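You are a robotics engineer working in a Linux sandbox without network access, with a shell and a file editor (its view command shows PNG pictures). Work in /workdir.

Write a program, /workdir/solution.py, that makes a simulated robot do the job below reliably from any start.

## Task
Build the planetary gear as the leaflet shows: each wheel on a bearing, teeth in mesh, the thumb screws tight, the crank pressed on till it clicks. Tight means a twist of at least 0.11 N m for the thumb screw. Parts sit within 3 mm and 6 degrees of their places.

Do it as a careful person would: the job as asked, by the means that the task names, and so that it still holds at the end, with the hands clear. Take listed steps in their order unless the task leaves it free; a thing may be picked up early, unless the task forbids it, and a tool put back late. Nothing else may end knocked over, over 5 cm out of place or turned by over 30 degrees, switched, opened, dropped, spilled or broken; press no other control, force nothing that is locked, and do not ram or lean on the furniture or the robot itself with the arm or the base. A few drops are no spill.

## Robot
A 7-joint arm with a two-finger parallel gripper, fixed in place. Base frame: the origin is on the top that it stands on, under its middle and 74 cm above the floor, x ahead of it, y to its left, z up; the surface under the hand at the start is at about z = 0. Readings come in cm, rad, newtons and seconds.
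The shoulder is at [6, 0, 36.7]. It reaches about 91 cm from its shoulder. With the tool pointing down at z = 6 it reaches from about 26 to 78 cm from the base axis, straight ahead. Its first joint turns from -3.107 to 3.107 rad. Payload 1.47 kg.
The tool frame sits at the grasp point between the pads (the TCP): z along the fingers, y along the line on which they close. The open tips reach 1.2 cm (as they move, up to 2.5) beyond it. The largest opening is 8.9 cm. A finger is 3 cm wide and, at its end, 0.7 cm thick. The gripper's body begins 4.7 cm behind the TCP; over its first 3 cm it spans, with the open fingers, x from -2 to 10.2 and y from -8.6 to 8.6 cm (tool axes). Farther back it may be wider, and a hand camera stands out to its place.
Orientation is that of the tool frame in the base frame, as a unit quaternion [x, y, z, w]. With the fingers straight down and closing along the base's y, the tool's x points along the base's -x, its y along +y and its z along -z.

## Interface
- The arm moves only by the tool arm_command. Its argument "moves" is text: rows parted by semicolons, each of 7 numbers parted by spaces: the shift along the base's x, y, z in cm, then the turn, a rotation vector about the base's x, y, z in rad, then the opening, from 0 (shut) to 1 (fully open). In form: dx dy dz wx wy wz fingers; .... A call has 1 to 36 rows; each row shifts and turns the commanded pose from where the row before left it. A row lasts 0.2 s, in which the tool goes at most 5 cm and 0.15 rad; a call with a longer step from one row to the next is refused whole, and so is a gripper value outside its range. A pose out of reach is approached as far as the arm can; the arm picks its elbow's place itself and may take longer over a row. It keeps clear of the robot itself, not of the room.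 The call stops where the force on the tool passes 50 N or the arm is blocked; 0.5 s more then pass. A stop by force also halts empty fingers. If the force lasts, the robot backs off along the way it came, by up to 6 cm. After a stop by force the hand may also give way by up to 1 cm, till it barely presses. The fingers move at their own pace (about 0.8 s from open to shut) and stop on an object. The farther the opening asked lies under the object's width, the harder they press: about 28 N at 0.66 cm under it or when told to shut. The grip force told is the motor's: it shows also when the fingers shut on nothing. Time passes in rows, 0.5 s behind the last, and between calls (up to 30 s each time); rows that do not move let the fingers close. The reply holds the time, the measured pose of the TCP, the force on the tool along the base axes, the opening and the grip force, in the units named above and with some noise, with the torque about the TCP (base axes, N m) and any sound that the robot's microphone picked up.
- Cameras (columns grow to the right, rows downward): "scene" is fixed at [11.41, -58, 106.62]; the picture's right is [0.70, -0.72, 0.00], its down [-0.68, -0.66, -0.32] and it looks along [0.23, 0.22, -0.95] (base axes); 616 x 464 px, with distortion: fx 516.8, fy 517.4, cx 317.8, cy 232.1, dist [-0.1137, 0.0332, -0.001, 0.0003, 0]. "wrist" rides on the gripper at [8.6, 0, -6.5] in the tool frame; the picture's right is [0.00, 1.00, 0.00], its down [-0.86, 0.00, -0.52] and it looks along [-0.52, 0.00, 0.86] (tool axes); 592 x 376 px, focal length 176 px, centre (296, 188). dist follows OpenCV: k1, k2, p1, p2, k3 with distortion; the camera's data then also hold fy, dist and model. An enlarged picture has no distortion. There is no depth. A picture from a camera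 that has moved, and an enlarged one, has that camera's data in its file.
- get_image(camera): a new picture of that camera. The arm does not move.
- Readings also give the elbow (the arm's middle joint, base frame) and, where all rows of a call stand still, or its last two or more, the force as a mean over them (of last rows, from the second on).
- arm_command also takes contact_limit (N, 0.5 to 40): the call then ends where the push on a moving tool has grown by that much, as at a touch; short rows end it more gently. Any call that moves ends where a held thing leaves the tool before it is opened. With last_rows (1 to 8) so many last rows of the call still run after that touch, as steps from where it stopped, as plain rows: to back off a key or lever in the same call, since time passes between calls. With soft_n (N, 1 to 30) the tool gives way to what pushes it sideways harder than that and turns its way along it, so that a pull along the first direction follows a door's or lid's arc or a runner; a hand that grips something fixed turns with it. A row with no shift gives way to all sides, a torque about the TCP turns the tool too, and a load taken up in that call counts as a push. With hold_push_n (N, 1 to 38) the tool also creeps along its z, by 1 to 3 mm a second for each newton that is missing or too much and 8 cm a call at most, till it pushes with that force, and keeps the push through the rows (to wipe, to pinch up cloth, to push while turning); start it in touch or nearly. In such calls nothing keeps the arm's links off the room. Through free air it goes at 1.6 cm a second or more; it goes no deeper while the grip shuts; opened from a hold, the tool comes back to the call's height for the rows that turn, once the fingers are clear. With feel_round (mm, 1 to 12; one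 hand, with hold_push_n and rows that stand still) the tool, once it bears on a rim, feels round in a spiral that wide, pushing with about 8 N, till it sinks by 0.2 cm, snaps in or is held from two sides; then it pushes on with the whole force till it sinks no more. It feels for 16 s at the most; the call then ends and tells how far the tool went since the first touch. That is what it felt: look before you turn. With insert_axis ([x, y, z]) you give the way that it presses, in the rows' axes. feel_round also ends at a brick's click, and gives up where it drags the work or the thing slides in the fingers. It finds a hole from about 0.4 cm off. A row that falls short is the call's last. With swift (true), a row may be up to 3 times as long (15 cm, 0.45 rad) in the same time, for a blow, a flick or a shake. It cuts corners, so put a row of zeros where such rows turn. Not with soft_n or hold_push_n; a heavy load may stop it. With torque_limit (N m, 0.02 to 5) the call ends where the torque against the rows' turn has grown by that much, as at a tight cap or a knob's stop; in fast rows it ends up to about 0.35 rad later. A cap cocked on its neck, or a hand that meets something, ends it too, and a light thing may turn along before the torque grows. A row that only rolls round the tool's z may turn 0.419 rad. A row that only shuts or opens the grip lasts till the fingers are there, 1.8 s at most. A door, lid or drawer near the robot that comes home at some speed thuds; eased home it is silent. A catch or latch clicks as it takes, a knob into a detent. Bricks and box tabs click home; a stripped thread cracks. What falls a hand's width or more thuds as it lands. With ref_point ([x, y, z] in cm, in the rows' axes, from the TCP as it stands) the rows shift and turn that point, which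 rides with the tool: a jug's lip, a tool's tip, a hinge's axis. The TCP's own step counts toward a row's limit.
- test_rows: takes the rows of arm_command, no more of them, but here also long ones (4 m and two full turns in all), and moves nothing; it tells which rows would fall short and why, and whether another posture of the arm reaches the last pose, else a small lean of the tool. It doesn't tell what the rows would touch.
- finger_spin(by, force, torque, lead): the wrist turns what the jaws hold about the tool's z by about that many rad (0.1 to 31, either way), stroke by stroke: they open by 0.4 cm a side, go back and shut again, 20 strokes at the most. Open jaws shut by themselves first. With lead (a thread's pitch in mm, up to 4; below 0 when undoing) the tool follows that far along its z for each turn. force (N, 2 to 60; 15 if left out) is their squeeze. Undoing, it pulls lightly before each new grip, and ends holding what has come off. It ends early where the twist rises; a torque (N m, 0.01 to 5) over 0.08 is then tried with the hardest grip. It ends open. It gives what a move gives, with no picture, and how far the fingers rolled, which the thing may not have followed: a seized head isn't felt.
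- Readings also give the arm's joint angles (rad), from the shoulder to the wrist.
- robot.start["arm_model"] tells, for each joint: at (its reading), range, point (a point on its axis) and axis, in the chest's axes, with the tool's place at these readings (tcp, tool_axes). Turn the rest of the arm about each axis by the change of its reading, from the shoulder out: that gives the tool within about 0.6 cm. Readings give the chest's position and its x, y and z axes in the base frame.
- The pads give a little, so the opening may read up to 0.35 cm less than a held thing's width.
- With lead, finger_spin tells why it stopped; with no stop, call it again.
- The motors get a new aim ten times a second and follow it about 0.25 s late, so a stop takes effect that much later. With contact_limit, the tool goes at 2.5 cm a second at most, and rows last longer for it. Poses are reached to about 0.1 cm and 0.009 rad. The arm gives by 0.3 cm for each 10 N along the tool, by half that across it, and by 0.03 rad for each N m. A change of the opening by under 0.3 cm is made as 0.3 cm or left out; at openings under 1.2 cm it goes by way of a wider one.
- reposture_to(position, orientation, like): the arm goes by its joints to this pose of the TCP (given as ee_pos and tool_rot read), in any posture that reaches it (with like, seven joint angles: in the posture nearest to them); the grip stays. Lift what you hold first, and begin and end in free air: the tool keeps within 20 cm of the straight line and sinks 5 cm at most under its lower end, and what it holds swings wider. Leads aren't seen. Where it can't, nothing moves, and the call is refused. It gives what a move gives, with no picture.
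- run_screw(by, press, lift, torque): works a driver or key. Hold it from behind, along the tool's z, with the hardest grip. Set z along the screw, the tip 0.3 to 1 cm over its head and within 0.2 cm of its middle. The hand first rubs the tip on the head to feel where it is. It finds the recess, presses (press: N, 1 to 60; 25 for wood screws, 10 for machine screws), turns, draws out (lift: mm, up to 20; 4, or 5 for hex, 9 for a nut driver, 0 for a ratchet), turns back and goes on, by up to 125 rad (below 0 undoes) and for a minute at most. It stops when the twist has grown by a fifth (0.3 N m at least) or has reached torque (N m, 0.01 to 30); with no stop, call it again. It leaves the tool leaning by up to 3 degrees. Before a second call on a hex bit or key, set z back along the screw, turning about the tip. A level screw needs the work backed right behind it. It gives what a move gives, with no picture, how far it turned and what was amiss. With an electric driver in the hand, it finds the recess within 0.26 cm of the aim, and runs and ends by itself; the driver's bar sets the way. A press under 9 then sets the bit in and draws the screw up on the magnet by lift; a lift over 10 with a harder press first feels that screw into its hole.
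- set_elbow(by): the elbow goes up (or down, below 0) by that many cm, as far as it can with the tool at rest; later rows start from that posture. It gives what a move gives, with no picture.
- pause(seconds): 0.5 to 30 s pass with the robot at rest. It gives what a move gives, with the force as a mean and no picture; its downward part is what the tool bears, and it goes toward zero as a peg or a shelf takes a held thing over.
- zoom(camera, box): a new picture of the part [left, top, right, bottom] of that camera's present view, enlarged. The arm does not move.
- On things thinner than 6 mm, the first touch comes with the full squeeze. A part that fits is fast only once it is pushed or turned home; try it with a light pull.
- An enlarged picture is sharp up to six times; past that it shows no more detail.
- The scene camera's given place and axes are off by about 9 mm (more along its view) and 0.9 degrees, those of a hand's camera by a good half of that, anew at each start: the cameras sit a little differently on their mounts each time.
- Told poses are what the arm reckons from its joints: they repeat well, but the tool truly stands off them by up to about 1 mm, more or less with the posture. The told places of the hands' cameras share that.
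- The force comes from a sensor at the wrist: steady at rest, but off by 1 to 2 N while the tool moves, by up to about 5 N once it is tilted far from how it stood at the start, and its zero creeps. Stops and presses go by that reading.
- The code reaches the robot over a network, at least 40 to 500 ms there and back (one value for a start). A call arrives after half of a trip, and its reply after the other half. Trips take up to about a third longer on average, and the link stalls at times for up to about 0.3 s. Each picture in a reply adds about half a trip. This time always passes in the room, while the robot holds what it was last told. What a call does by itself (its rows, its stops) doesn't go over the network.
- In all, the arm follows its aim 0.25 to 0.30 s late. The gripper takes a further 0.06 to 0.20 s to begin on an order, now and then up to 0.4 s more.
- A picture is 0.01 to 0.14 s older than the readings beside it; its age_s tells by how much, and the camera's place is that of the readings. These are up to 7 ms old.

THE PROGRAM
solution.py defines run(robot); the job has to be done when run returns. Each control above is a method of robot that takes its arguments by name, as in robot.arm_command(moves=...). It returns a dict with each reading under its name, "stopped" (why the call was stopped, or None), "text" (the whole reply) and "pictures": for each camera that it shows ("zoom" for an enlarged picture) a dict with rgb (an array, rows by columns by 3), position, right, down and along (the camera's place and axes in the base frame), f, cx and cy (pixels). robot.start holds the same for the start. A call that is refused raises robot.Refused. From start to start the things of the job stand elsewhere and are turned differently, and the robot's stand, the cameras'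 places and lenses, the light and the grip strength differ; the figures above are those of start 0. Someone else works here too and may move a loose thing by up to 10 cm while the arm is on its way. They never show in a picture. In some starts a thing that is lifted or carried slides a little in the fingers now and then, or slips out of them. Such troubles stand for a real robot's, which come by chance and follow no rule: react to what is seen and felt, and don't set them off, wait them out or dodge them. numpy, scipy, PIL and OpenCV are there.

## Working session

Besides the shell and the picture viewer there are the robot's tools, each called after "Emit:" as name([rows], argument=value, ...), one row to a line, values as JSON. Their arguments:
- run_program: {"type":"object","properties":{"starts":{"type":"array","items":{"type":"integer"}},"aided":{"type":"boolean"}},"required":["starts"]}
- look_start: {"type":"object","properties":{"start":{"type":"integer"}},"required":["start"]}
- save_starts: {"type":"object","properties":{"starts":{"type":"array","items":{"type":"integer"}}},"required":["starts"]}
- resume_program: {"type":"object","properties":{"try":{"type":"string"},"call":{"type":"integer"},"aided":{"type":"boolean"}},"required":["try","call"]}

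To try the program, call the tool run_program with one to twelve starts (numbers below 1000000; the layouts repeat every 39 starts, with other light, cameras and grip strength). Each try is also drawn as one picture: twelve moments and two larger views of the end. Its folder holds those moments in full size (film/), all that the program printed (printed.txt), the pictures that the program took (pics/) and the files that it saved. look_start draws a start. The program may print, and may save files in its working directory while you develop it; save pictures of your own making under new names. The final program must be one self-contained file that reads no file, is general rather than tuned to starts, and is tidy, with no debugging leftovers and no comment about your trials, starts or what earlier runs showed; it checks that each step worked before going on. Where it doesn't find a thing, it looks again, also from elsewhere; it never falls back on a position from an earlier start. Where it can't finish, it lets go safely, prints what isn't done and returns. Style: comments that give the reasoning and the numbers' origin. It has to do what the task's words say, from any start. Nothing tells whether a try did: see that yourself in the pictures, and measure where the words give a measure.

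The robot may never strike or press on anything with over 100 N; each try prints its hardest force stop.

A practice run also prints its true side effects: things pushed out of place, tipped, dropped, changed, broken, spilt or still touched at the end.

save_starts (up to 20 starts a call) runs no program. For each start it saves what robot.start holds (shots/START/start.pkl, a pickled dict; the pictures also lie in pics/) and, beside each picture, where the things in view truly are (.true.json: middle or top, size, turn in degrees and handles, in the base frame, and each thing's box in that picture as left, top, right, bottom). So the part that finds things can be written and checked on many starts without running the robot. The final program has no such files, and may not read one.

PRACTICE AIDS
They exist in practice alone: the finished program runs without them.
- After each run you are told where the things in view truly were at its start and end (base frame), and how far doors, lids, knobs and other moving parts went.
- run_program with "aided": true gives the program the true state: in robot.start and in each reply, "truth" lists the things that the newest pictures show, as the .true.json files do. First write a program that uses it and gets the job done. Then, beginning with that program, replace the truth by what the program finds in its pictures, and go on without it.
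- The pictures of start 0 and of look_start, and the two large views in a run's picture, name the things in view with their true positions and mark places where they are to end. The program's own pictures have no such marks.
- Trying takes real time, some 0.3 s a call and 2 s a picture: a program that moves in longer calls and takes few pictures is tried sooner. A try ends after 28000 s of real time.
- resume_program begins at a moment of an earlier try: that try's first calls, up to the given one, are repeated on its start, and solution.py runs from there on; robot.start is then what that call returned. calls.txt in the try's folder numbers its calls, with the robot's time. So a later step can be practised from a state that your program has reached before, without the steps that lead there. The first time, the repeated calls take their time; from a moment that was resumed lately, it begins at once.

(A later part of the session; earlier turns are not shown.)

```bash
cd /workdir && cat src/40_view.py src/45_findkit.py src/46_survey.py
```

```text
# ---------------------------------------------------------------- pictures

class View:
    """A picture with its camera. Pixel coordinates count from the picture's corner."""

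    def __init__(self, picture, mount=np.zeros(6), gains=np.ones(3)):
        self.picture, self.gains = picture, gains
        self.told = shift(picture["position"])
        self.told[:3, :3] = np.stack([picture[k] for k in ("right", "down", "along")], 1)
        self.size = np.array(picture["rgb"].shape[1::-1], float)
        self.focal = np.array([picture["f"], picture.get("fy", picture["f"])])
        self.centre = np.array([picture["cx"], picture["cy"]])
        self.correct(mount)

    def correct(self, mount):
        self.camera = self.told @ twist(mount)
        self.eye = self.camera[:3, 3]

    def project(self, points):
        p = (np.asarray(points, float) - self.eye) @ self.camera[:3, :3]
        xy = p[..., :2] / np.maximum(p[..., 2:], 1e-3)
        if "dist" in self.picture:
            k1, k2 = self.picture["dist"][:2]
            r2 = np.minimum((xy ** 2).sum(-1, keepdims=True), 1.0)
            xy = xy * (1 + k1 * r2 + k2 * r2 ** 2)
        return self.centre + self.focal * xy

    def ray(self, pixel):
        return unit(self.camera[:3, :3] @ np.r_[(pixel - self.centre) / self.focal, 1])

    def holds(self, pixels, margin=2):
        return ((pixels > margin) & (pixels < self.size - margin)).all(-1)

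    def scale(self, point):
        """Pixels to the cm at a point."""
        return self.focal[0] / ((point - self.eye) @ self.camera[:3, 2])

    def rgb(self):
        balanced = (self.picture["rgb"] * self.gains).astype(np.float32)
        return cv2.GaussianBlur(balanced, (0, 0), 0.6)

    def light(self):
        return log_light(self.rgb)

    def pale(self):
        """Like light, with all strong colours dark."""
        return log_light(self.rgb.min(-1, keepdims=True))

    def from_above(self, image, frame, box, z, cell):
        """The image laid on the plane z of a frame (rows along y), and where it is known."""
        pixels = self.project(apply(frame, plane_grid(box, z, cell)))
        return sample(image, pixels), self.holds(pixels)


def plane_grid(box, z, cell):
    x, y = np.meshgrid(np.arange(box[0], box[1], cell), np.arange(box[2], box[3], cell))
    return np.stack([x, y, np.full(x.shape, z)], -1)


def sample(image, pixels):
    at = np.clip(pixels - 0.5, -1e4, 1e4).astype(np.float32)
    return cv2.remap(image, at[..., 0], at[..., 1], cv2.INTER_LINEAR, borderMode=cv2.BORDER_REPLICATE)


def log_light(rgb):
    """Brightness on a scale on which contrasts do not depend on the exposure."""
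    return np.log(rgb.mean(-1) + 12).astype(np.float32)


def colourfulness(rgb, kind):
    """Saturation where the hue is that of the part, falling to zero for other hues."""
    r, g, b = np.moveaxis(rgb, -1, 0)
    u, v = r - (g + b) / 2, (g - b) * 0.866
    hue, spread = HUES[kind]
    off = abs(wrap(np.arctan2(v, u) - rad(hue))) / rad(spread)
    return (np.hypot(u, v) / (rgb.max(-1) + 10) * np.clip(3 - 2 * off, 0, 1)).astype(np.float32)


def find_edges(image, pixels, normals, reach, sign):
    """Along each normal, the place and height of the strongest step within `reach` pixels.

    sign is 1 where the image rises along the normal, -1 where it falls, 0 for either."""
    along = np.arange(-reach - 1.5, reach + 1.6, 0.5)
    profile = sample(image, pixels[:, None] + along[None, :, None] * normals[:, None])
    steps, along = profile[:, 4:] - profile[:, :-4], along[2:-2]
    sign = np.broadcast_to(sign, len(pixels))[:, None]
    steps = np.where(sign == 0, abs(steps), steps * sign)
    best = np.argmax(steps[:, 1:-1] * np.exp(-0.5 * (along[1:-1] / reach) ** 2), 1) + 1
    before, peak, after = (steps[np.arange(len(best)), best + k] for k in (-1, 0, 1))
    between = np.clip(0.5 * (before - after) / np.minimum(before - 2 * peak + after, -1e-6), -1, 1)
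    return pixels + (along[best] + 0.5 * between)[:, None] * normals, peak


def rim(view, T, radius, z, sign, centre=(0, 0), count=48):
    """A circle in the frame T: its points, their outward normals in the picture, and the sign."""
    points = polar(radius, angles(count), z) + (*centre[:2], 0)
    pixels = view.project(apply(T, points))
    tangents = np.roll(pixels, -1, 0) - np.roll(pixels, 1, 0)
    normals = tangents[:, ::-1] * [1, -1] / norm(tangents, axis=1, keepdims=True)
    normals *= np.sign((normals * (pixels - pixels.mean(0))).sum())
    return points, normals, np.full(count, sign)


def joined(curves):
    return [np.concatenate(column) for column in zip(*curves)]


def silhouette(view, T, pieces, zoom=1.0):
    mask = np.zeros((view.size[::-1] * zoom).astype(int), np.uint8)
    for piece in pieces:
        hull = cv2.convexHull(((view.project(apply(T, piece)) * zoom - 0.5) * 16).astype(np.int32))
        cv2.fillConvexPoly(mask, hull, 1, shift=4)
    return mask


def outline(view, T, pieces, sign, whole=None, spacing=4):
    """Like rim, for the outline of a union of convex pieces, which may be part of a whole."""
    points, normals = [], []
    for piece in pieces:
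        pixels = view.project(apply(T, piece))
        order = cv2.convexHull(pixels.astype(np.float32), returnPoints=False).ravel()
        a, b = order, np.roll(order, -1)
        sides = pixels[b] - pixels[a]
        lengths = np.maximum(norm(sides, axis=1), 1e-6)
        ends = np.cumsum(lengths)
        at = np.arange(spacing / 2, min(ends[-1], 4000), spacing)
        side = np.searchsorted(ends, at)
        share = (1 - (ends[side] - at) / lengths[side])[:, None]
        points.append(piece[a[side]] * (1 - share) + piece[b[side]] * share)
        normals.append((sides[:, ::-1] * [1, -1] / lengths[:, None])[side])
    points, normals = np.vstack(points), np.vstack(normals)
    beyond = view.project(apply(T, points)) + 2.5 * normals
    bare = sample(silhouette(view, T, whole or pieces), beyond[None])[0] == 0
    return points[bare], normals[bare], np.full(bare.sum(), sign)


def fit_edges(cues, place, x, spread, reaches):
    """Moves a model till its curves lie on the edges in the pictures.

    place(x) gives the model's pose. A cue is a view, an image of it, curves(view, pose) and the
    least step in that image that counts as an edge. x is held to its first value with the
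    standard deviations `spread`. Returns x and the share of the curves' points that ended
    on an edge; `reaches` are the distances in pixels within which each round looks for one."""
    x0, misses = np.array(x, float), np.ones(1)
    for reach in reaches:
        T, found, total = place(x), [], 0
        for view, image, curves, least_step in cues:
            points, normals, signs = curves(view, T)
            pixels = view.project(apply(T, points))
            seen = view.holds(pixels)
            if not seen.any():
                continue
            edges, steps = find_edges(image, pixels[seen], normals[seen], reach, signs[seen])
            clear = steps > least_step
            found.append((view, points[seen][clear], edges[clear], normals[seen][clear]))
            total += seen.sum()
        if sum(len(f[1]) for f in found) < 12:
            return x, 0.0

        def distances(x):
            T = place(x)
            return np.concatenate([((v.project(apply(T, p)) - e) * n).sum(1) for v, p, e, n in found])

        def residuals(x):
            # Cauchy weights; neighbouring points err alike, so the prior counts threefold.
            d, soft = distances(x), max(0.7, reach / 3)
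            return np.r_[np.sign(d) * soft * np.sqrt(np.log1p((d / soft) ** 2)), 3 * (x - x0) / spread]

        x = least_squares(residuals, x, x_scale=spread, max_nfev=8).x
        misses = abs(distances(x))
    place(x)
    return x, (misses < 0.75 * reaches[-1]).sum() / total


# ---------------------------------------------------------------- finding the kit

def rough_kit_frames(view):
    """Likely poses of the kit, best first: a dark mat with a lighter plate and a white track."""
    cell, world, window = 0.5, (-110, 110, -110, 110), (-36, 36, -36, 36)
    layers = []
    for image, z, blur in ((view.light, MAT_TOP, 8), (view.pale, TRACK_TOP, 2)):
        light, known = view.from_above(image, np.eye(4), world, z, cell)
        layers.append(np.clip(light - cv2.GaussianBlur(light, (0, 0), blur), -0.15, 0.15) * known)
    radius = norm(plane_grid((-8, 8.1, -8, 8.1), 0, cell), axis=-1)
    track = (abs(radius - np.mean(TRACK_RADII)) < 0.35).astype(np.float32)
    beside = (abs(abs(radius - np.mean(TRACK_RADII)) - 0.9) < 0.3).astype(np.float32)
    round_score = cv2.filter2D(layers[1], -1, track / track.sum() - beside / beside.sum())
    round_score[abs(norm(plane_grid(world, 0, cell), axis=-1) - 48) > 22] = -1   # out of the arm's reach
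    grid, frames = plane_grid(window, 0, cell), []
    for yaw in angles(120):
        at = apply(turn(-yaw * Z), grid)
        dark = inside(MAT, at) & ~inside(MAT, at, -2.0)
        bright = inside(MAT, at, 2.0) & ~inside(MAT, at)
        marks = inside(RACK, at) | inside(LABEL, at)
        kernel = bright / bright.sum() - dark / dark.sum() + 0.4 * marks / marks.sum()
        score = cv2.filter2D(layers[0], -1, kernel.astype(np.float32)) + round_score
        row, column = np.unravel_index(score.argmax(), score.shape)
        frames.append((score[row, column], world[0] + column * cell, world[2] + row * cell, yaw))
    best = []
    for score, x, y, yaw in sorted(frames, reverse=True):
        if all(np.hypot(x - b[1], y - b[2]) > 5 or abs(wrap(yaw - b[3])) > 0.3 for b in best):
            best.append((score, x, y, yaw))
    return [(score, shift(x, y, 0) @ turn(yaw * Z)) for score, x, y, yaw in best[:3]]


def track_curves(view, T):
    return joined([rim(view, T, radius, TRACK_TOP, sign, count=72)
                   for radius, sign in zip(TRACK_RADII, (1, -1))])


def pin_curves(view, T):
    return joined([rim(view, T, PIN_HOLE, PIN_TOP, 1, pin, 36) for pin in PINS])


def head_curves(view, T):
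    return rim(view, T, SCREW_RIM, SCREW_TOP, 0, count=96)


def grey_cues(views, *curve_sets):
    return [(view, view.light, curves, 0.03) for view in views for curves in curve_sets]


def level(frame, x):
    """The frame moved by x, y, z and a turn about the vertical."""
    return frame @ shift(x[:3]) @ turn(x[3] * Z)


def search_level(cues, frame, reach):
    """The shift and turn of the frame, as for level, that lays most of the curves on edges."""
    offsets, best = plane_grid((-reach, reach, -reach, reach), 0, 0.08).reshape(-1, 3), []
    for yaw in np.arange(-0.2, 0.21, 0.04):
        T, scores = frame @ turn(yaw * Z), np.zeros(len(offsets))
        for view, image, curves, least_step in cues:
            points, normals, signs = (column[::2] for column in curves(view, T))
            if len(points):
                pixels = view.project(apply(T, points) + (offsets @ frame[:3, :3].T)[:, None])
                steps = sample(image, pixels + 3 * normals) - sample(image, pixels - 3 * normals)
                scores += (np.clip(steps * signs / (4 * least_step), -1, 1) * view.holds(pixels)).sum(1)
        best.append((scores.max(), np.r_[offsets[scores.argmax()], yaw]))
    return max(best, key=first)[1]


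def fit_camera(views, kit):
    """The camera's seat, the kit's pose and the share of edges that agree with them."""
    spread = np.r_[0.5, 0.5, 0.8, 0.015, 0.015, 0.015, 1, 1, 0.1, 0.1]

    def place(x):
        for view in views:
            view.correct(x[:6])
        return level(kit, x[6:])

    def brightness_of_holes(yaw):
        holes = apply(place(x) @ turn(yaw * Z), (PINS[:, None] + polar(0.15, angles(8), PIN_TOP)))
        return sum(sample(view.light, view.project(holes)).mean() for view in views)

    x, _ = fit_edges(grey_cues(views, track_curves), place, np.zeros(10), spread, (24, 16, 10, 6, 3))
    kit = kit @ shift(x[6:9]) @ turn(min(np.arange(-0.2, 0.2, 0.01), key=brightness_of_holes) * Z)
    x[6:] = 0
    x, share = fit_edges(grey_cues(views, track_curves, pin_curves), place, x, spread, (4, 3, 2, 2))
    return x[:6], place(x), share


# ---------------------------------------------------------------- finding the loose parts

class Thing:
    """Something loose: a part whose pose has been measured, or as yet only a patch in the survey."""

    def __init__(self, kind, pose, solid=None, merit=1.0):
        self.kind, self.pose, self.merit = kind, pose, merit
        self.measured = solid is None
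        self.solid = SOLIDS[kind] if solid is None else solid

    @property
    def points(self):
        return apply(self.pose, np.vstack(self.solid))

    def distance(self, point):
        """How far a point lies outside the thing as seen from above; negative within it."""
        hull = cv2.convexHull(self.points[:, :2].astype(np.float32))
        return -cv2.pointPolygonTest(hull, (float(point[0]), float(point[1])), True)

    @property
    def middle(self):
        points = self.points
        return (points.min(0) + points.max(0)) / 2


# One enlarged picture of a tile resolves 0.7 mm, a third of the pitch of a screw's knurl.
TILES = [(x, x + 16, y, y + 22) for y, xs in ((-25, (-37, -21, -5, 11, 27)), (-3, (27, 11, -5, -21, -37)))
         for x in xs]
# The table beyond those, where a dropped part may roll to.
OUTER_TILES = [(x, x + 16, y, y + 22) for x in (-53, 43) for y in (-25, -3)]
# Area of a part seen from above in cm2, and the greatest height that it may reach.
PATCHES = {"planet": (9.5, 3.2), "spacer": (1.8, 3.1), "sun": (13, 7.6), "ring": (42, 3.2),
           "carrier": (22, 2.2), "crank": (10, 3.6)}

# Built parts that show in the colour of another kind too.
ALIKE = {"planet": {"planet", "spacer"}, "spacer": {"spacer", "planet", "carrier", "sun"},
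         "carrier": {"carrier", "spacer"}}


def disc(radius):
    return cv2.getStructuringElement(cv2.MORPH_ELLIPSE, (2 * int(radius) + 1,) * 2)


def saturation(rgb):
    return 1 - (rgb.min(-1) + 10) / (rgb.max(-1) + 10)


class Survey:
    """Maps of the table, in the kit frame, of the parts' colours and of fine grey detail."""

    BOX, CELL, LEVEL = (-53, 59, -25, 19), 1 / 16, 1.6

    def __init__(self, kit):
        self.kit = kit
        self.grid = plane_grid(self.BOX, self.LEVEL, self.CELL)
        self.maps = {name: np.zeros(self.grid.shape[:2], np.float32)
                     for name in (*PATCHES, "stripes", "seal")}
        self.foot = np.full(self.grid.shape[1], LEAFLET_FOOT[0])   # y of the leaflets' lower edge

    def furniture(self, view):
        """Where the picture shows the mat's own fittings and edges, or the robot's stand."""
        pieces = edges_of(MAT, 0, MAT_TOP) + [block(LABEL, MAT_TOP, MAT_TOP), block(RACK, MAT_TOP, 1.15),
                                              block((-50, 55, -35, TABLE_EDGE), 0, 0)]
        pieces += [cylinder(RACK_BOSS, MAT_TOP, RACK_TOP, at) for at in RACK_SOCKETS]
        pieces += PEGS
        mask = silhouette(view, self.kit, pieces)
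        stand = box_points(*STAND, 3)
        stand = stand[(stand - view.eye) @ view.camera[:3, 2] > 3]
        return mask | silhouette(view, np.eye(4), [stand]) if len(stand) > 2 else mask

    def add(self, tile, view, base, built):
        """Enters a tile, leaving out the base plate's edges and pins and the parts built on it."""
        box = np.array(tile) + [-2, 2, -2, 2]
        flat = functools.partial(view.from_above, frame=self.kit, box=box, z=self.LEVEL, cell=self.CELL)
        gear = silhouette(view, base, edges_of(PLATE, MAT_TOP, PLATE_TOP) + SOLIDS["base"][1:])
        parts = [(part.kind, silhouette(view, base @ part.pose, part.solid)) for part in built]
        light, known = flat(view.light)

        def clear_of(*masks):
            return known & (cv2.dilate(flat(sum(masks, 0 * gear))[0], disc(0.3 / self.CELL)) == 0)

        layers = {kind: flat(colourfulness(view.rgb, kind))[0]
                  * clear_of(*(mask for other, mask in parts if other in ALIKE.get(kind, {kind})))
                  for kind in PATCHES}
        built_on = list(map(second, parts))
        free = clear_of(gear, self.furniture(view), saturation(view.rgb) > 0.3, *built_on)
        layers["stripes"] = knurl(light, 1 / self.CELL, free.astype(np.float32)) * clear_of(*built_on)
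        layers["seal"] = seal(light, 1 / self.CELL) * clear_of(*built_on)
        margin = int(2 / self.CELL)
        column, row = ((np.array(tile[::2]) - self.BOX[::2]) / self.CELL).astype(int)
        for name, layer in layers.items():
            layer = layer[margin:-margin, margin:-margin]
            self.maps[name][row:row + layer.shape[0], column:column + layer.shape[1]] = layer
        if tile[3] > LEAFLET_FOOT[0]:
            self.foot[column:column + layer.shape[1]] = self.first_line(view, tile)

    def first_line(self, view, tile):
        """For each column of a tile, the y at which the bare table behind the mat ends at a line
        that is longer than any small part. The leaflets stand up to 10 degrees askew."""
        box, half = (tile[0] - 3, tile[1] + 3, LEAFLET_FOOT[0] - 1, LEAFLET_FOOT[1]), int(3 / self.CELL)
        rgb, known = view.from_above(view.rgb, self.kit, box, 0, self.CELL)
        steps = abs(np.gradient(cv2.GaussianBlur(log_light(rgb), (0, 0), 1.2), axis=0))
        steps *= cv2.dilate(saturation(rgb), disc(0.5 / self.CELL)) < 0.4   # a leaflet's margin is white
        marked = cv2.dilate(((steps > 0.012) | ~known).astype(np.float32), np.ones((3, 1)))
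        lined = np.zeros(known.shape, bool)
        for rise in np.arange(-0.18, 0.19, 0.03) * half:
            line = cv2.line(np.zeros((2 * half + 1,) * 2, np.float32), (0, int(half - rise)), (2 * half, int(half + rise)), 1)
            lined |= cv2.filter2D(marked, -1, line / line.sum()) > 0.8
        lined[-1] = True
        return np.maximum(box[2] + self.CELL * lined.argmax(0)[half:-half], LEAFLET_FOOT[0])

    def leaflet_foot(self, x):
        """The foot at each x; the leaflets' corners and leaning sides count for what is beside them."""
        columns = self.grid[0, ::4, 0]
        return (self.foot[::4] + 1.5 * np.maximum(abs(x[:, None] - columns) - 3, 0)).min(1)

    def patch(self, kind, outline, height, merit):
        middle = outline.mean(0) * [1, 1, 0]
        if middle[0] > MAT[1] + 4.5 or middle[1] > MAT[3] + 3:
            # The sheets behind the mat and the row of spares beside it have like colours.
            merit, height = 0.2 * min(merit, 1), min(height, 3.0)
        elif kind == "crank":   # its black knob may stick out to either side
            outline = (outline[:, None] + polar(2.8, angles(8))).reshape(-1, 3)
        return Thing(kind, self.kit @ shift(middle), [prism(outline - middle, 0, height)], merit)

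    def things(self):
        found = []
        for kind, (area, height) in PATCHES.items():
            mask = cv2.morphologyEx((self.maps[kind] > 0.33).astype(np.uint8), cv2.MORPH_CLOSE, disc(2))
            count, labels, stats, _ = cv2.connectedComponentsWithStats(mask)
            for label in range(1, count):
                share = stats[label, cv2.CC_STAT_AREA] * self.CELL ** 2 / area
                if (share > 0.3 or share * area > 3) and (kind != "spacer" or share < 2.7):
                    points = self.grid[labels == label].astype(np.float32)
                    hull = points[cv2.convexHull(points[:, :2].copy(), returnPoints=False).ravel()]
                    found.append(self.patch(kind, hull, height, min(share, 1 / share)))
        bearings = self.peaks("bearing", "seal", 0.57)
        return found + bearings + self.peaks("screw", "stripes", 0.021, bearings)

    def peaks(self, kind, name, least, taken=()):
        """Patches of a steel part where a map is highest, apart from each other and those taken."""
        score, found = self.maps[name], []
        peaks = np.argwhere((score == cv2.dilate(score, np.ones((15, 15)))) & (score > least))
        patches = [self.patch(kind, self.grid[at] + polar(1.25, angles(12)), 2.8, score[at] / least)
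                   for at in map(tuple, peaks)]
        for patch in sorted(patches, key=lambda patch: -patch.merit):
            if all(norm((patch.pose - other.pose)[:2, 3]) > 1.8 for other in (*found, *taken)):
                found.append(patch)
        return found[:12]

    def glints(self, kind, near):
        """Whatever else glints on the table, the nearest first: a steel part that has fallen and
        lies askew or close to something shows only faintly."""
        faint = [patch for patch in self.peaks(kind, "stripes", 0.01) if patch.merit > 0.3]
        return sorted(faint, key=lambda patch: norm((patch.middle - apply(self.kit, near))[:2]))


def knurl(light, scale, free=1.0):
    """How densely light and dark lines lie side by side; a lone edge gives little."""
    lines = cv2.GaussianBlur(light, (0, 0), 0.03 * scale) - cv2.GaussianBlur(light, (0, 0), 0.1 * scale)
    return cv2.GaussianBlur(np.minimum(abs(lines), 0.06) * free, (0, 0), 0.45 * scale)


def seal(light, scale):
    """Likeness to the face of a bearing: a dark seal between two steel rings."""
    radius = norm(plane_grid((-1.1, 1.11, -1.1, 1.11), 0, 1 / scale), axis=-1)
    dark = (radius > SEAL[0]) & (radius < SEAL[1])
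    steel = (radius > 0.4) & (radius < 1.08) & ~dark
    area = (dark | steel).astype(np.float32)
    pattern = (steel / steel.sum() - dark / dark.sum()).astype(np.float32)
    mean, square = (cv2.filter2D(image, -1, area / area.sum()) for image in (light, light ** 2))
    return cv2.filter2D(light, -1, pattern) / (2 * np.sqrt(np.maximum(square - mean ** 2, 0)) + 0.05)
```

```bash
cd /workdir && cat src/47_measure.py src/50_map.py
```

```text
# ---------------------------------------------------------------- measuring a part's pose

LYING = turn(PI / 2 * Y)
SUN_LEAN = 1.83   # of its axis from the vertical, when it has fallen over
# How a part can rest: turns of its frame, and how many headings of each differ.
TILTS = [turn(polar(0.27, a)) for a in angles(6)]
RESTS = {
    "planet": [T @ turn(a * Z) for T in [np.eye(4)] + TILTS for a in angles(3, PI / 6)]
              + [turn(a * Z) @ LYING @ turn(PI / 12 * Z) for a in angles(8, PI)],
    "sun": [T @ turn(a * Z) for T in [np.eye(4)] + TILTS for a in angles(3, PI / 6)]
           + [turn(a * Z) @ turn(SUN_LEAN * Y) @ turn(PI / 12 * Z) for a in angles(16)],
    "ring": [np.eye(4)],
    "carrier": [turn(a * Z) for a in angles(12, 2 * PI / 3)],
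    "spacer": [np.eye(4)] + [turn(a * Z) @ LYING for a in angles(12, PI)],
    "screw": [np.eye(4), DOWN] + [turn(a * Z) @ turn(lean * Y) for a in angles(30) for lean in (PI / 2, 1.12)],
    "crank": [turn(a * Z) @ turn(roll * X) for a in angles(30) for roll in (0, PI / 2)],
}


def floors_near(kit, point, margin):
    """The heights of what a thing within `margin` of the point may lie on: table, mat or plate."""
    at = apply(inv(kit), point)
    floors = {0.0: not inside(MAT, at, -margin), MAT_TOP: inside(MAT, at, margin), PLATE_TOP: inside(PLATE, at, margin + 1)}
    return kit[2, 3] + np.array([height for height, there in floors.items() if there])


def blob(view, kind, point, reach):
    """The mask of the largest patch of a part's colour within `reach` of a point, or None. For the
    crank it holds all of them, as its knob can cut it in two."""
    scale, mask = view.scale(point), (colourfulness(view.rgb, kind) > 0.33).astype(np.uint8)
    mask = cv2.morphologyEx(cv2.morphologyEx(mask, cv2.MORPH_CLOSE, disc(0.08 * scale)), cv2.MORPH_OPEN, disc(0.09 * scale))
    _, labels = cv2.connectedComponents(mask)
    near = cv2.circle(np.zeros_like(mask), tuple(int(v) for v in view.project(point)), int(reach * scale), 1, -1)
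    counts = np.bincount(labels[(near & mask) > 0], minlength=1)
    if counts.max() < 0.3 * scale ** 2:
        return None
    mask = np.isin(labels, counts.nonzero() if kind == "crank" else counts.argmax()).astype(np.uint8)
    return cv2.drawContours(mask, cv2.findContours(mask, cv2.RETR_EXTERNAL, cv2.CHAIN_APPROX_SIMPLE)[0], -1, 1, -1)


def centroid(mask):
    moments = cv2.moments(mask, binaryImage=True)
    return np.array([moments["m10"], moments["m01"]]) / max(moments["m00"], 1) + 0.5


def meeting_point(views, pixels, near):
    """Where the rays through the pixels meet; `near` settles what they leave open."""
    across = [np.eye(3) - np.outer(ray, ray) for ray in map(View.ray, views, pixels)]
    return np.linalg.solve(sum(across) + 1e-3 * np.eye(3),
                           sum(A @ view.eye for A, view in zip(across, views)) + 1e-3 * near)


def facing(view, T):
    """1 where the view looks straight at the top of a part, -1 at its underside, 0 at its side."""
    return unit(view.eye - T[:3, 3]) @ T[:3, 2]


def seal_curves(view, T):
    return joined([rim(view, T, radius, 0.7 * (facing(view, T) > 0), sign) for radius, sign in zip(SEAL, (-1, 1))])


def part_cues(kind, view):
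    if kind == "bearing":
        return [(view, view.light, seal_curves, 0.05)]
    if kind == "screw":   # polished steel may be lighter or darker than what is behind it
        return [(view, view.light, lambda v, T: outline(v, T, SHAPES[kind], 0), 0.05)]
    whole = SOLIDS[kind] if kind == "crank" else None
    cues = [(view, colourfulness(view.rgb, kind), lambda v, T: outline(v, T, SHAPES[kind], -1, whole), 0.1)]
    if kind == "crank":
        cues.append((view, view.light, lambda v, T: outline(v, T, KNOB, 1, whole), 0.05))
    return cues


def unhidden(cue, cover):
    """The cue without the points that a mask of nearer things covers."""
    view, image, curves, least_step = cue
    cover = cv2.dilate(cover, disc(5))

    def free_curves(view, T):
        found = curves(view, T)
        if not len(found[0]):
            return found
        free = sample(cover, view.project(apply(T, found[0]))[None])[0] == 0
        return [column[free] for column in found]

    return view, image, free_curves, least_step


def refine(cues, T, pivot, spread, reaches):
    """The pose near T that fits the cues, and the share of edges that agree with it.

    spread is how far T may be off along and about the axes of the frame `pivot`."""
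    def place(x):
        return pivot @ twist(x) @ inv(pivot) @ T

    coarse = max(1, cues[0][0].scale(T[:3, 3]) / 35)   # the models are no truer than 0.4 mm
    x, share = fit_edges(cues, place, np.zeros(6), np.array(spread, float), coarse * np.array(reaches))
    return place(x), share


def squared_up(kind, cues, T, share, floors):
    """A part that fits about as well standing or lying level does so, on what is under it."""
    axis, middle = T[:3, 2], Thing(kind, T).middle
    standing = abs(axis[2]) > 0.7
    off = swing(axis, Z * np.sign(axis[2]) if standing else unit(axis * [1, 1, 0]))
    span = np.ptp(np.vstack(SHAPES[kind]), axis=0).max()
    if norm(off) > 0.4 / span or (kind == "crank" and not standing):
        return T
    flat = about(middle, off) @ T
    above = min(Thing(kind, flat).points[:, 2].min() - floors, key=abs)
    if abs(above) < 0.45:   # the arm's own reckoning may be off by a millimetre
        flat = shift(0, 0, np.clip(above, -0.08, 0.08) - above) @ flat
    flat, flat_share = refine(cues, flat, shift(middle), (0.3, 0.3, 0.003, 1e-4, 1e-4, 0.1), (6, 4, 3, 2))
    return flat if flat_share > share - 0.2 else T


def ring_phase(views, T):
    """The ring's pose with a tooth along x: their ridges are light, the gaps between them dark."""
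    around = angles(720)
    ridges = apply(T, polar(np.array([[5.45], [5.6]]), around[None] + np.zeros((2, 1)), 1.5))
    total = 0
    for view in views:
        pixels = view.project(ridges)
        blue = sample(view.rgb[..., 2] - view.rgb[..., 0], pixels)
        seen = view.holds(pixels)
        total += ((blue - blue[seen].mean()) * seen * np.exp(36j * around)).sum()
    return T @ turn(np.angle(total) / 36 * Z)


def planet_way_up(views, T):
    """A planet's outline is the same from both faces; its underside has the wider hole."""
    def rim_contrast(S):
        total = 0
        for view in views:
            from_above = apply(inv(S), view.eye)[2] > 0.7
            points, normals, _ = rim(view, S, *((PLANET_BORE, 1.4) if from_above else (PLANET_POCKET, 0)), 0)
            total += find_edges(view.light, view.project(apply(S, points)), normals, 3, 0)[1].mean()
        return total

    return max(T, T @ about((0, 0, 0.7), PI * X), key=rim_contrast)


def knob_side(views, T):
    """A lying crank's green outline is the same from both faces; its knob is where it is dark."""
    def brightness(S):
        masks = [silhouette(view, S, KNOB) for view in views]
        return sum((view.light * mask).sum() / max(mask.sum(), 1) for view, mask in zip(views, masks))

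    return T if T[2, 2] > 0.7 else min(T, T @ about((0, 0, 0.635), PI * X), key=brightness)


def bearing_poses(views, near):
    pixels = []
    for view in views:
        box, z = (near[0] - 3, near[0] + 3, near[1] - 3, near[1] + 3), 1.6
        score = seal(view.from_above(view.light, np.eye(4), box, z, 0.04)[0], 25)
        pixels.append(view.project(plane_grid(box, z, 0.04).reshape(-1, 3)[score.argmax()]))
    return [(1.0, shift(meeting_point(views, pixels, near) - 0.7 * Z))]


def tilted_bearing(views, near, kit):
    """Like measure, for a bearing that leans on something or stands on its rim. The views are
    from all round it, so that some of them show a seal."""
    offsets = plane_grid((-1.5, 1.51, -1.5, 1.51), 0, 0.1).reshape(-1, 3)
    marks = np.vstack([polar(radius, angles(20)) for radius in (0.5, np.mean(SEAL), 1.0)])
    weights, tries = np.repeat([0.5, -1, 0.5], 20) / 20, []
    for floor, tilt, a in itertools.product(floors_near(kit, near, 2.0), (0.35, 0.75, 1.15, 1.5), angles(14)):
        T = shift(*near[:2], floor + 1.1 * np.sin(tilt) + 0.35 * np.cos(tilt)) @ turn(polar(tilt, a)) @ shift(0, 0, -0.35)
        showing, scores = [view for view in views if abs(facing(view, T)) > 0.35], np.zeros(len(offsets))
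        for view in showing:
            light = sample(view.light, view.project(apply(T, marks + 0.7 * (facing(view, T) > 0) * Z) + offsets[:, None]))
            scores += light @ weights / (2 * light.std(1) + 0.05) / (len(showing) + 0.5)
        tries.append((scores.max(), shift(offsets[scores.argmax()]) @ T))
    fits = []
    for _, T in sorted(tries, key=first, reverse=True)[:6]:
        cues = [cue for view in views if abs(facing(view, T)) > 0.35 for cue in part_cues("bearing", view)]
        if len(cues) > 1:
            fits.append(refine(cues, T, shift(T[:3, 3]), (0.3, 0.3, 0.4, 0.25, 0.25, 0.25), (9, 6, 4, 3, 2, 2)))
    return max(fits, key=second, default=(None, 0.0))


def rough_poses(kind, views, near):
    """The few poses whose silhouettes cover the part's patches best, each with that share."""
    pieces, zoom = SHAPES[kind], 0.25
    reach = norm(np.ptp(np.vstack(pieces), axis=0)[:2]) / 2.5 + 0.5
    masks = [blob(view, kind, near, reach) for view in views]
    if any(mask is None for mask in masks):
        return []
    target = meeting_point(views, [centroid(mask) for mask in masks], near)
    masks = [cv2.resize(mask, None, fx=zoom, fy=zoom, interpolation=cv2.INTER_AREA) for mask in masks]

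    def drawn(T):
        whole = [silhouette(view, T, pieces, zoom) for view in views]
        if kind == "crank" and T[2, 2] > 0.7:   # its knob hides the end of it
            return [mask & ~silhouette(view, T, KNOB, zoom) for view, mask in zip(views, whole)]
        return whole

    def centred(R):
        T = shift(target - Thing(kind, R, pieces).middle) @ R
        T = shift(target - meeting_point(views, [centroid(mask) / zoom for mask in drawn(T)], near)) @ T
        return np.mean([(a & b).sum() / max((a | b).sum(), 1) for a, b in zip(drawn(T), masks)]), T

    poses = []
    for best in sorted(map(centred, RESTS[kind]), key=first, reverse=True)[:3]:
        for step in (0.1, 0.1, 0.05, 0.025):
            for way in np.vstack([np.eye(3), -np.eye(3)]):
                best = max(best, centred(turn(step * way) @ best[1]), key=first)
        poses.append(best)
    return [(covered, knob_side(views, T) if kind == "crank" else T) for covered, T in poses]


class Knurl:
    """Finds a thumb screw by its lines, as its polished steel may be as grey as the mat: the knurl
    runs along the screw, and the thread makes the shank look busy."""

    HEAD = (0, 0, 2.0)

    def __init__(self, views, near, covers=None):
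        self.views, self.fields = views, []
        for i, view in enumerate(views):
            dy, dx = np.gradient(view.light)
            blurred = cv2.GaussianBlur(np.dstack([dx * dx - dy * dy, 2 * dx * dy, dx * dx + dy * dy]),
                                       (0, 0), 0.035 * view.scale(near))
            grain = 3 * np.median(blurred[..., 2]) + 3e-5
            field = blurred / (blurred[..., 2:] + grain * np.array([1, 1, 6])) * (saturation(view.rgb) < 0.4)[..., None]
            self.fields.append((field * (1 if covers is None else 1 - covers[i][..., None])).astype(np.float32))

    @staticmethod
    def side_marks(view, T):
        """Groups of points, each with weights for lines along the screw and for any lines."""
        facing = heading(apply(inv(T), view.eye) - Knurl.HEAD)
        round_it = facing + np.arcsin(np.linspace(-0.93, 0.93, 14))
        side, head, shank = polar(1, facing + PI / 2), np.linspace(1.57, 2.45, 6), np.linspace(0.1, 1.1, 8)
        groups = [(polar(0.95, round_it, z), 1, 0) for z in head]
        groups += [(polar(0.95, round_it, z), -0.8, 0) for z in (1.33, 1.43, 2.59, 2.69)]
        groups += [(np.outer([-r, r], side) + z * Z, -0.8, 0) for r in (1.08, 1.2) for z in head]
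        groups += [(np.outer([-0.15, 0, 0.15], side) + z * Z, 0, 1.5) for z in shank]
        groups += [(np.outer([-0.42, 0.42], side) + z * Z, 0, -1.2) for z in shank[:5]]
        return groups + [(np.outer([-0.15, 0, 0.15], side) - 0.2 * Z, 0, -1.2)]

    # Likewise for a screw that stands on its head, with lines round it: the collar's and the tip's
    # rims are smooth, the head's is notched, and the faces between them are blank.
    END_MARKS = [(polar(radius, angles(40), z), lined, busy) for radius, z, lined, busy in (
        (0.2, 0.02, 0.5, 0.5), (0.57, 1.28, 1.6, 0), (0.76, 1.5, 0, -0.9), (SCREW_RIM, 1.5, -0.9, 2.1),
        (1.15, 1.5, 0, -1.7))]

    def pattern(self, view, T):
        """Pixels, with weights for the direction of the lines there and for their presence."""
        upturned = T[2, 2] < -0.9
        groups = self.END_MARKS if upturned else self.side_marks(view, T)
        points = np.vstack([group[0] for group in groups])
        lined, busy = np.vstack([np.tile(group[1:], (len(group[0]), 1)) for group in groups]).T
        pixels = view.project(apply(T, points))
        way = (view.project(apply(T, points + 0.1 * (np.cross(Z, points) if upturned else Z))) - pixels) @ [1, 1j]
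        doubled = -lined * (way / np.maximum(abs(way), 1e-6)) ** 2
        return pixels, np.c_[doubled.real, doubled.imag, busy] / 120

    def scores(self, T, offsets=np.zeros((1, 3))):
        total, head = 0, apply(T, self.HEAD)
        for view, field in zip(self.views, self.fields):
            pixels, expected = self.pattern(view, T)
            moves = view.project(head + offsets) - view.project(head)
            total = total + (sample(field, pixels + moves[:, None]) * expected).sum((1, 2))
        return total / len(self.views)

    def refine(self, T, pivot, spread):
        """Like refine for edges; the grade is about 0.85 for a screw in full view."""
        spread = np.array(spread, float)
        free = spread > 1e-3

        def place(x):
            six = np.zeros(6)
            six[free] = x * spread[free]
            return pivot @ twist(six) @ inv(pivot) @ T

        x = np.zeros(free.sum())
        for size in (1.0, 0.4):
            x = minimize(lambda x: 0.004 * x @ x - self.scores(place(x))[0], x, method="Nelder-Mead",
                         options=dict(initial_simplex=x + size * np.vstack([np.eye(len(x)), 0 * x]) - 0.2 * size,
                                      xatol=0.03, fatol=5e-4)).x
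        return place(x), self.scores(place(x))[0]

    def search(self, near, kit):
        offsets = plane_grid((-1.5, 1.51, -1.5, 1.51), 0, 0.15).reshape(-1, 3)
        tries = []
        for rest in RESTS["screw"]:
            for floor in floors_near(kit, near, 2.0):
                T = shift(*(near - apply(rest, self.HEAD))[:2], floor - Thing("screw", rest).points[:, 2].min()) @ rest
                scores = self.scores(T, offsets)
                T = shift(offsets[scores.argmax()]) @ T
                if floor in floors_near(kit, apply(T, self.HEAD), 0.3):
                    tries.append((scores.max(), T))
        fits = [self.refine(T, shift(apply(T, self.HEAD)), (0.15, 0.15, 0.04, 0, 0, 0.15))
                for _, T in sorted(tries, key=first, reverse=True)[:4]]
        T, grade = max(fits, key=second, default=(shift(near), 0.0))
        # It may also lie aslant, across an edge.
        aslant, better = self.refine(T, shift(apply(T, self.HEAD)), (0.1, 0.1, 0.2, 0.15, 0.15, 0.05))
        return (aslant, better) if better > grade + 0.06 else (T, grade)


def measure(kind, views, near, kit):
    """The pose of the part of that kind near a point, and a grade up to 1 for how well it fits."""
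    if kind == "screw":
        return Knurl(views, near).search(near, kit)
    cues = [cue for view in views for cue in part_cues(kind, view)]
    fits = []
    for covered, T in bearing_poses(views, near) if kind == "bearing" else rough_poses(kind, views, near):
        T, share = refine(cues, T, shift(Thing(kind, T).middle), (0.3, 0.3, 0.4, 0.15, 0.15, 0.15), (9, 6, 4, 3, 2, 2))
        fits.append(((covered + share) / 2, share, T))
    if not fits:
        return None, 0.0
    grade, share, T = max(fits, key=first)
    T = squared_up(kind, cues, T, share, floors_near(kit, near, 2.0))
    if kind == "spacer" and T[2, 2] < -0.7:   # its ends are alike
        T = T @ about((0, 0, 1.105), PI * X)
    if kind in ("ring", "planet"):
        T = (ring_phase if kind == "ring" else planet_way_up)(views, T)
    return T, grade


# ---------------------------------------------------------------- what stands in the way

POST = cylinder(5, 0, 90, (-10, 15))
COLUMN = cylinder(7.5, 0, 42, (6, 0))
LEAFLET_SLOPE, LEAFLET_TOP = 1.25, 25.0        # they lean back by about 45 degrees


class Heights:
    """The top of whatever stands on each square millimetre of the table.

    The hand comes from above, so a pose that is clear of this map can be reached and left
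    straight up."""

    BOX, CELL = (-85, 60, -50, 60), 0.1
    AROUND = np.vstack([polar(1, angles(8)), np.zeros((1, 3))])

    def __init__(self, kit, leaflet_foot):
        """leaflet_foot(x) is the y in the kit frame at which the leaflets meet the table."""
        self.kit, self.to_kit = kit, inv(kit)
        self.costs = {}   # of tool poses already weighed against this map
        x, y = (np.arange(a, b, self.CELL) for a, b in (self.BOX[:2], self.BOX[2:]))
        ramp = (y[:, None] - leaflet_foot(x)[None, :]) * LEAFLET_SLOPE
        self.grid = np.clip(ramp, 0, LEAFLET_TOP).astype(np.float32)
        self.add(np.eye(4), [box_points(*STAND, 50), POST, COLUMN])
        self.add(kit, [block(MAT, 0, MAT_TOP), block(RACK, 0, 1.15)]
                 + [cylinder(RACK_BOSS, 0, RACK_TOP, at) for at in RACK_SOCKETS]
                 + PEGS)

    def cells(self, points):
        return (apply(self.to_kit, points)[..., :2] - self.BOX[::2]) / self.CELL

    def add(self, T, pieces):
        for piece in pieces:
            points = apply(T, piece)
            hull = cv2.convexHull(np.round(self.cells(points)).astype(np.int32))
            x0, y0 = np.maximum(hull.min((0, 1)), 0)
            x1, y1 = hull.max((0, 1)) + 1
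            window = self.grid[y0:max(y1, 0), x0:max(x1, 0)]
            if window.size:
                layer = np.zeros_like(window)
                cv2.fillConvexPoly(layer, hull - (x0, y0), float((points[:, 2] - self.kit[2, 3]).max()))
                np.maximum(window, layer, out=window)

    def clear(self, point, radius):
        cv2.circle(self.grid, tuple(int(round(v)) for v in self.cells(point)), int(radius / self.CELL), 0, -1)

    def copy(self):
        other = object.__new__(Heights)
        other.__dict__.update(self.__dict__, grid=self.grid.copy(), costs={})
        return other

    def gap(self, points, margin):
        """How far the points are above everything within `margin` sideways of them."""
        cells = np.round(self.cells(points[:, None] + margin * self.AROUND)).astype(int)
        x, y = (np.clip(cells[..., i], 0, self.grid.shape[1 - i] - 1) for i in (0, 1))
        return (points[:, 2] - self.kit[2, 3] - self.grid[y, x].max(1)).min()

    def room(self, T, openings):
        """The widest of a few sideways margins that the fingers have at T; 0 if they have none."""
        fingers, body = (apply(T, np.vstack(p)) for p in zip(*(hand_points(round(o, 1)) for o in openings)))
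        for margin in (1.0, 0.5, 0.25, 0.12):
            if self.gap(fingers, margin) > -0.02 and self.gap(body, 0.6 + margin) > 0.6 + margin:
                return margin
        return 0.0

    def lets_pass(self, T, points):
        return self.gap(apply(T, points), 1.2) > 1.2

    def free_spots(self, radius):
        """Places on the mat with nothing but bare mat within the radius, and how much more."""
        bare = cv2.distanceTransform((abs(self.grid - MAT_TOP) < 0.01).astype(np.uint8), cv2.DIST_L2, 5) * self.CELL
        spots = apply(self.kit, plane_grid(MAT, MAT_TOP, 2.0).reshape(-1, 3))
        x, y = np.round(self.cells(spots)).astype(int).T
        return spots[bare[y, x] > radius], bare[y, x][bare[y, x] > radius] - radius
```

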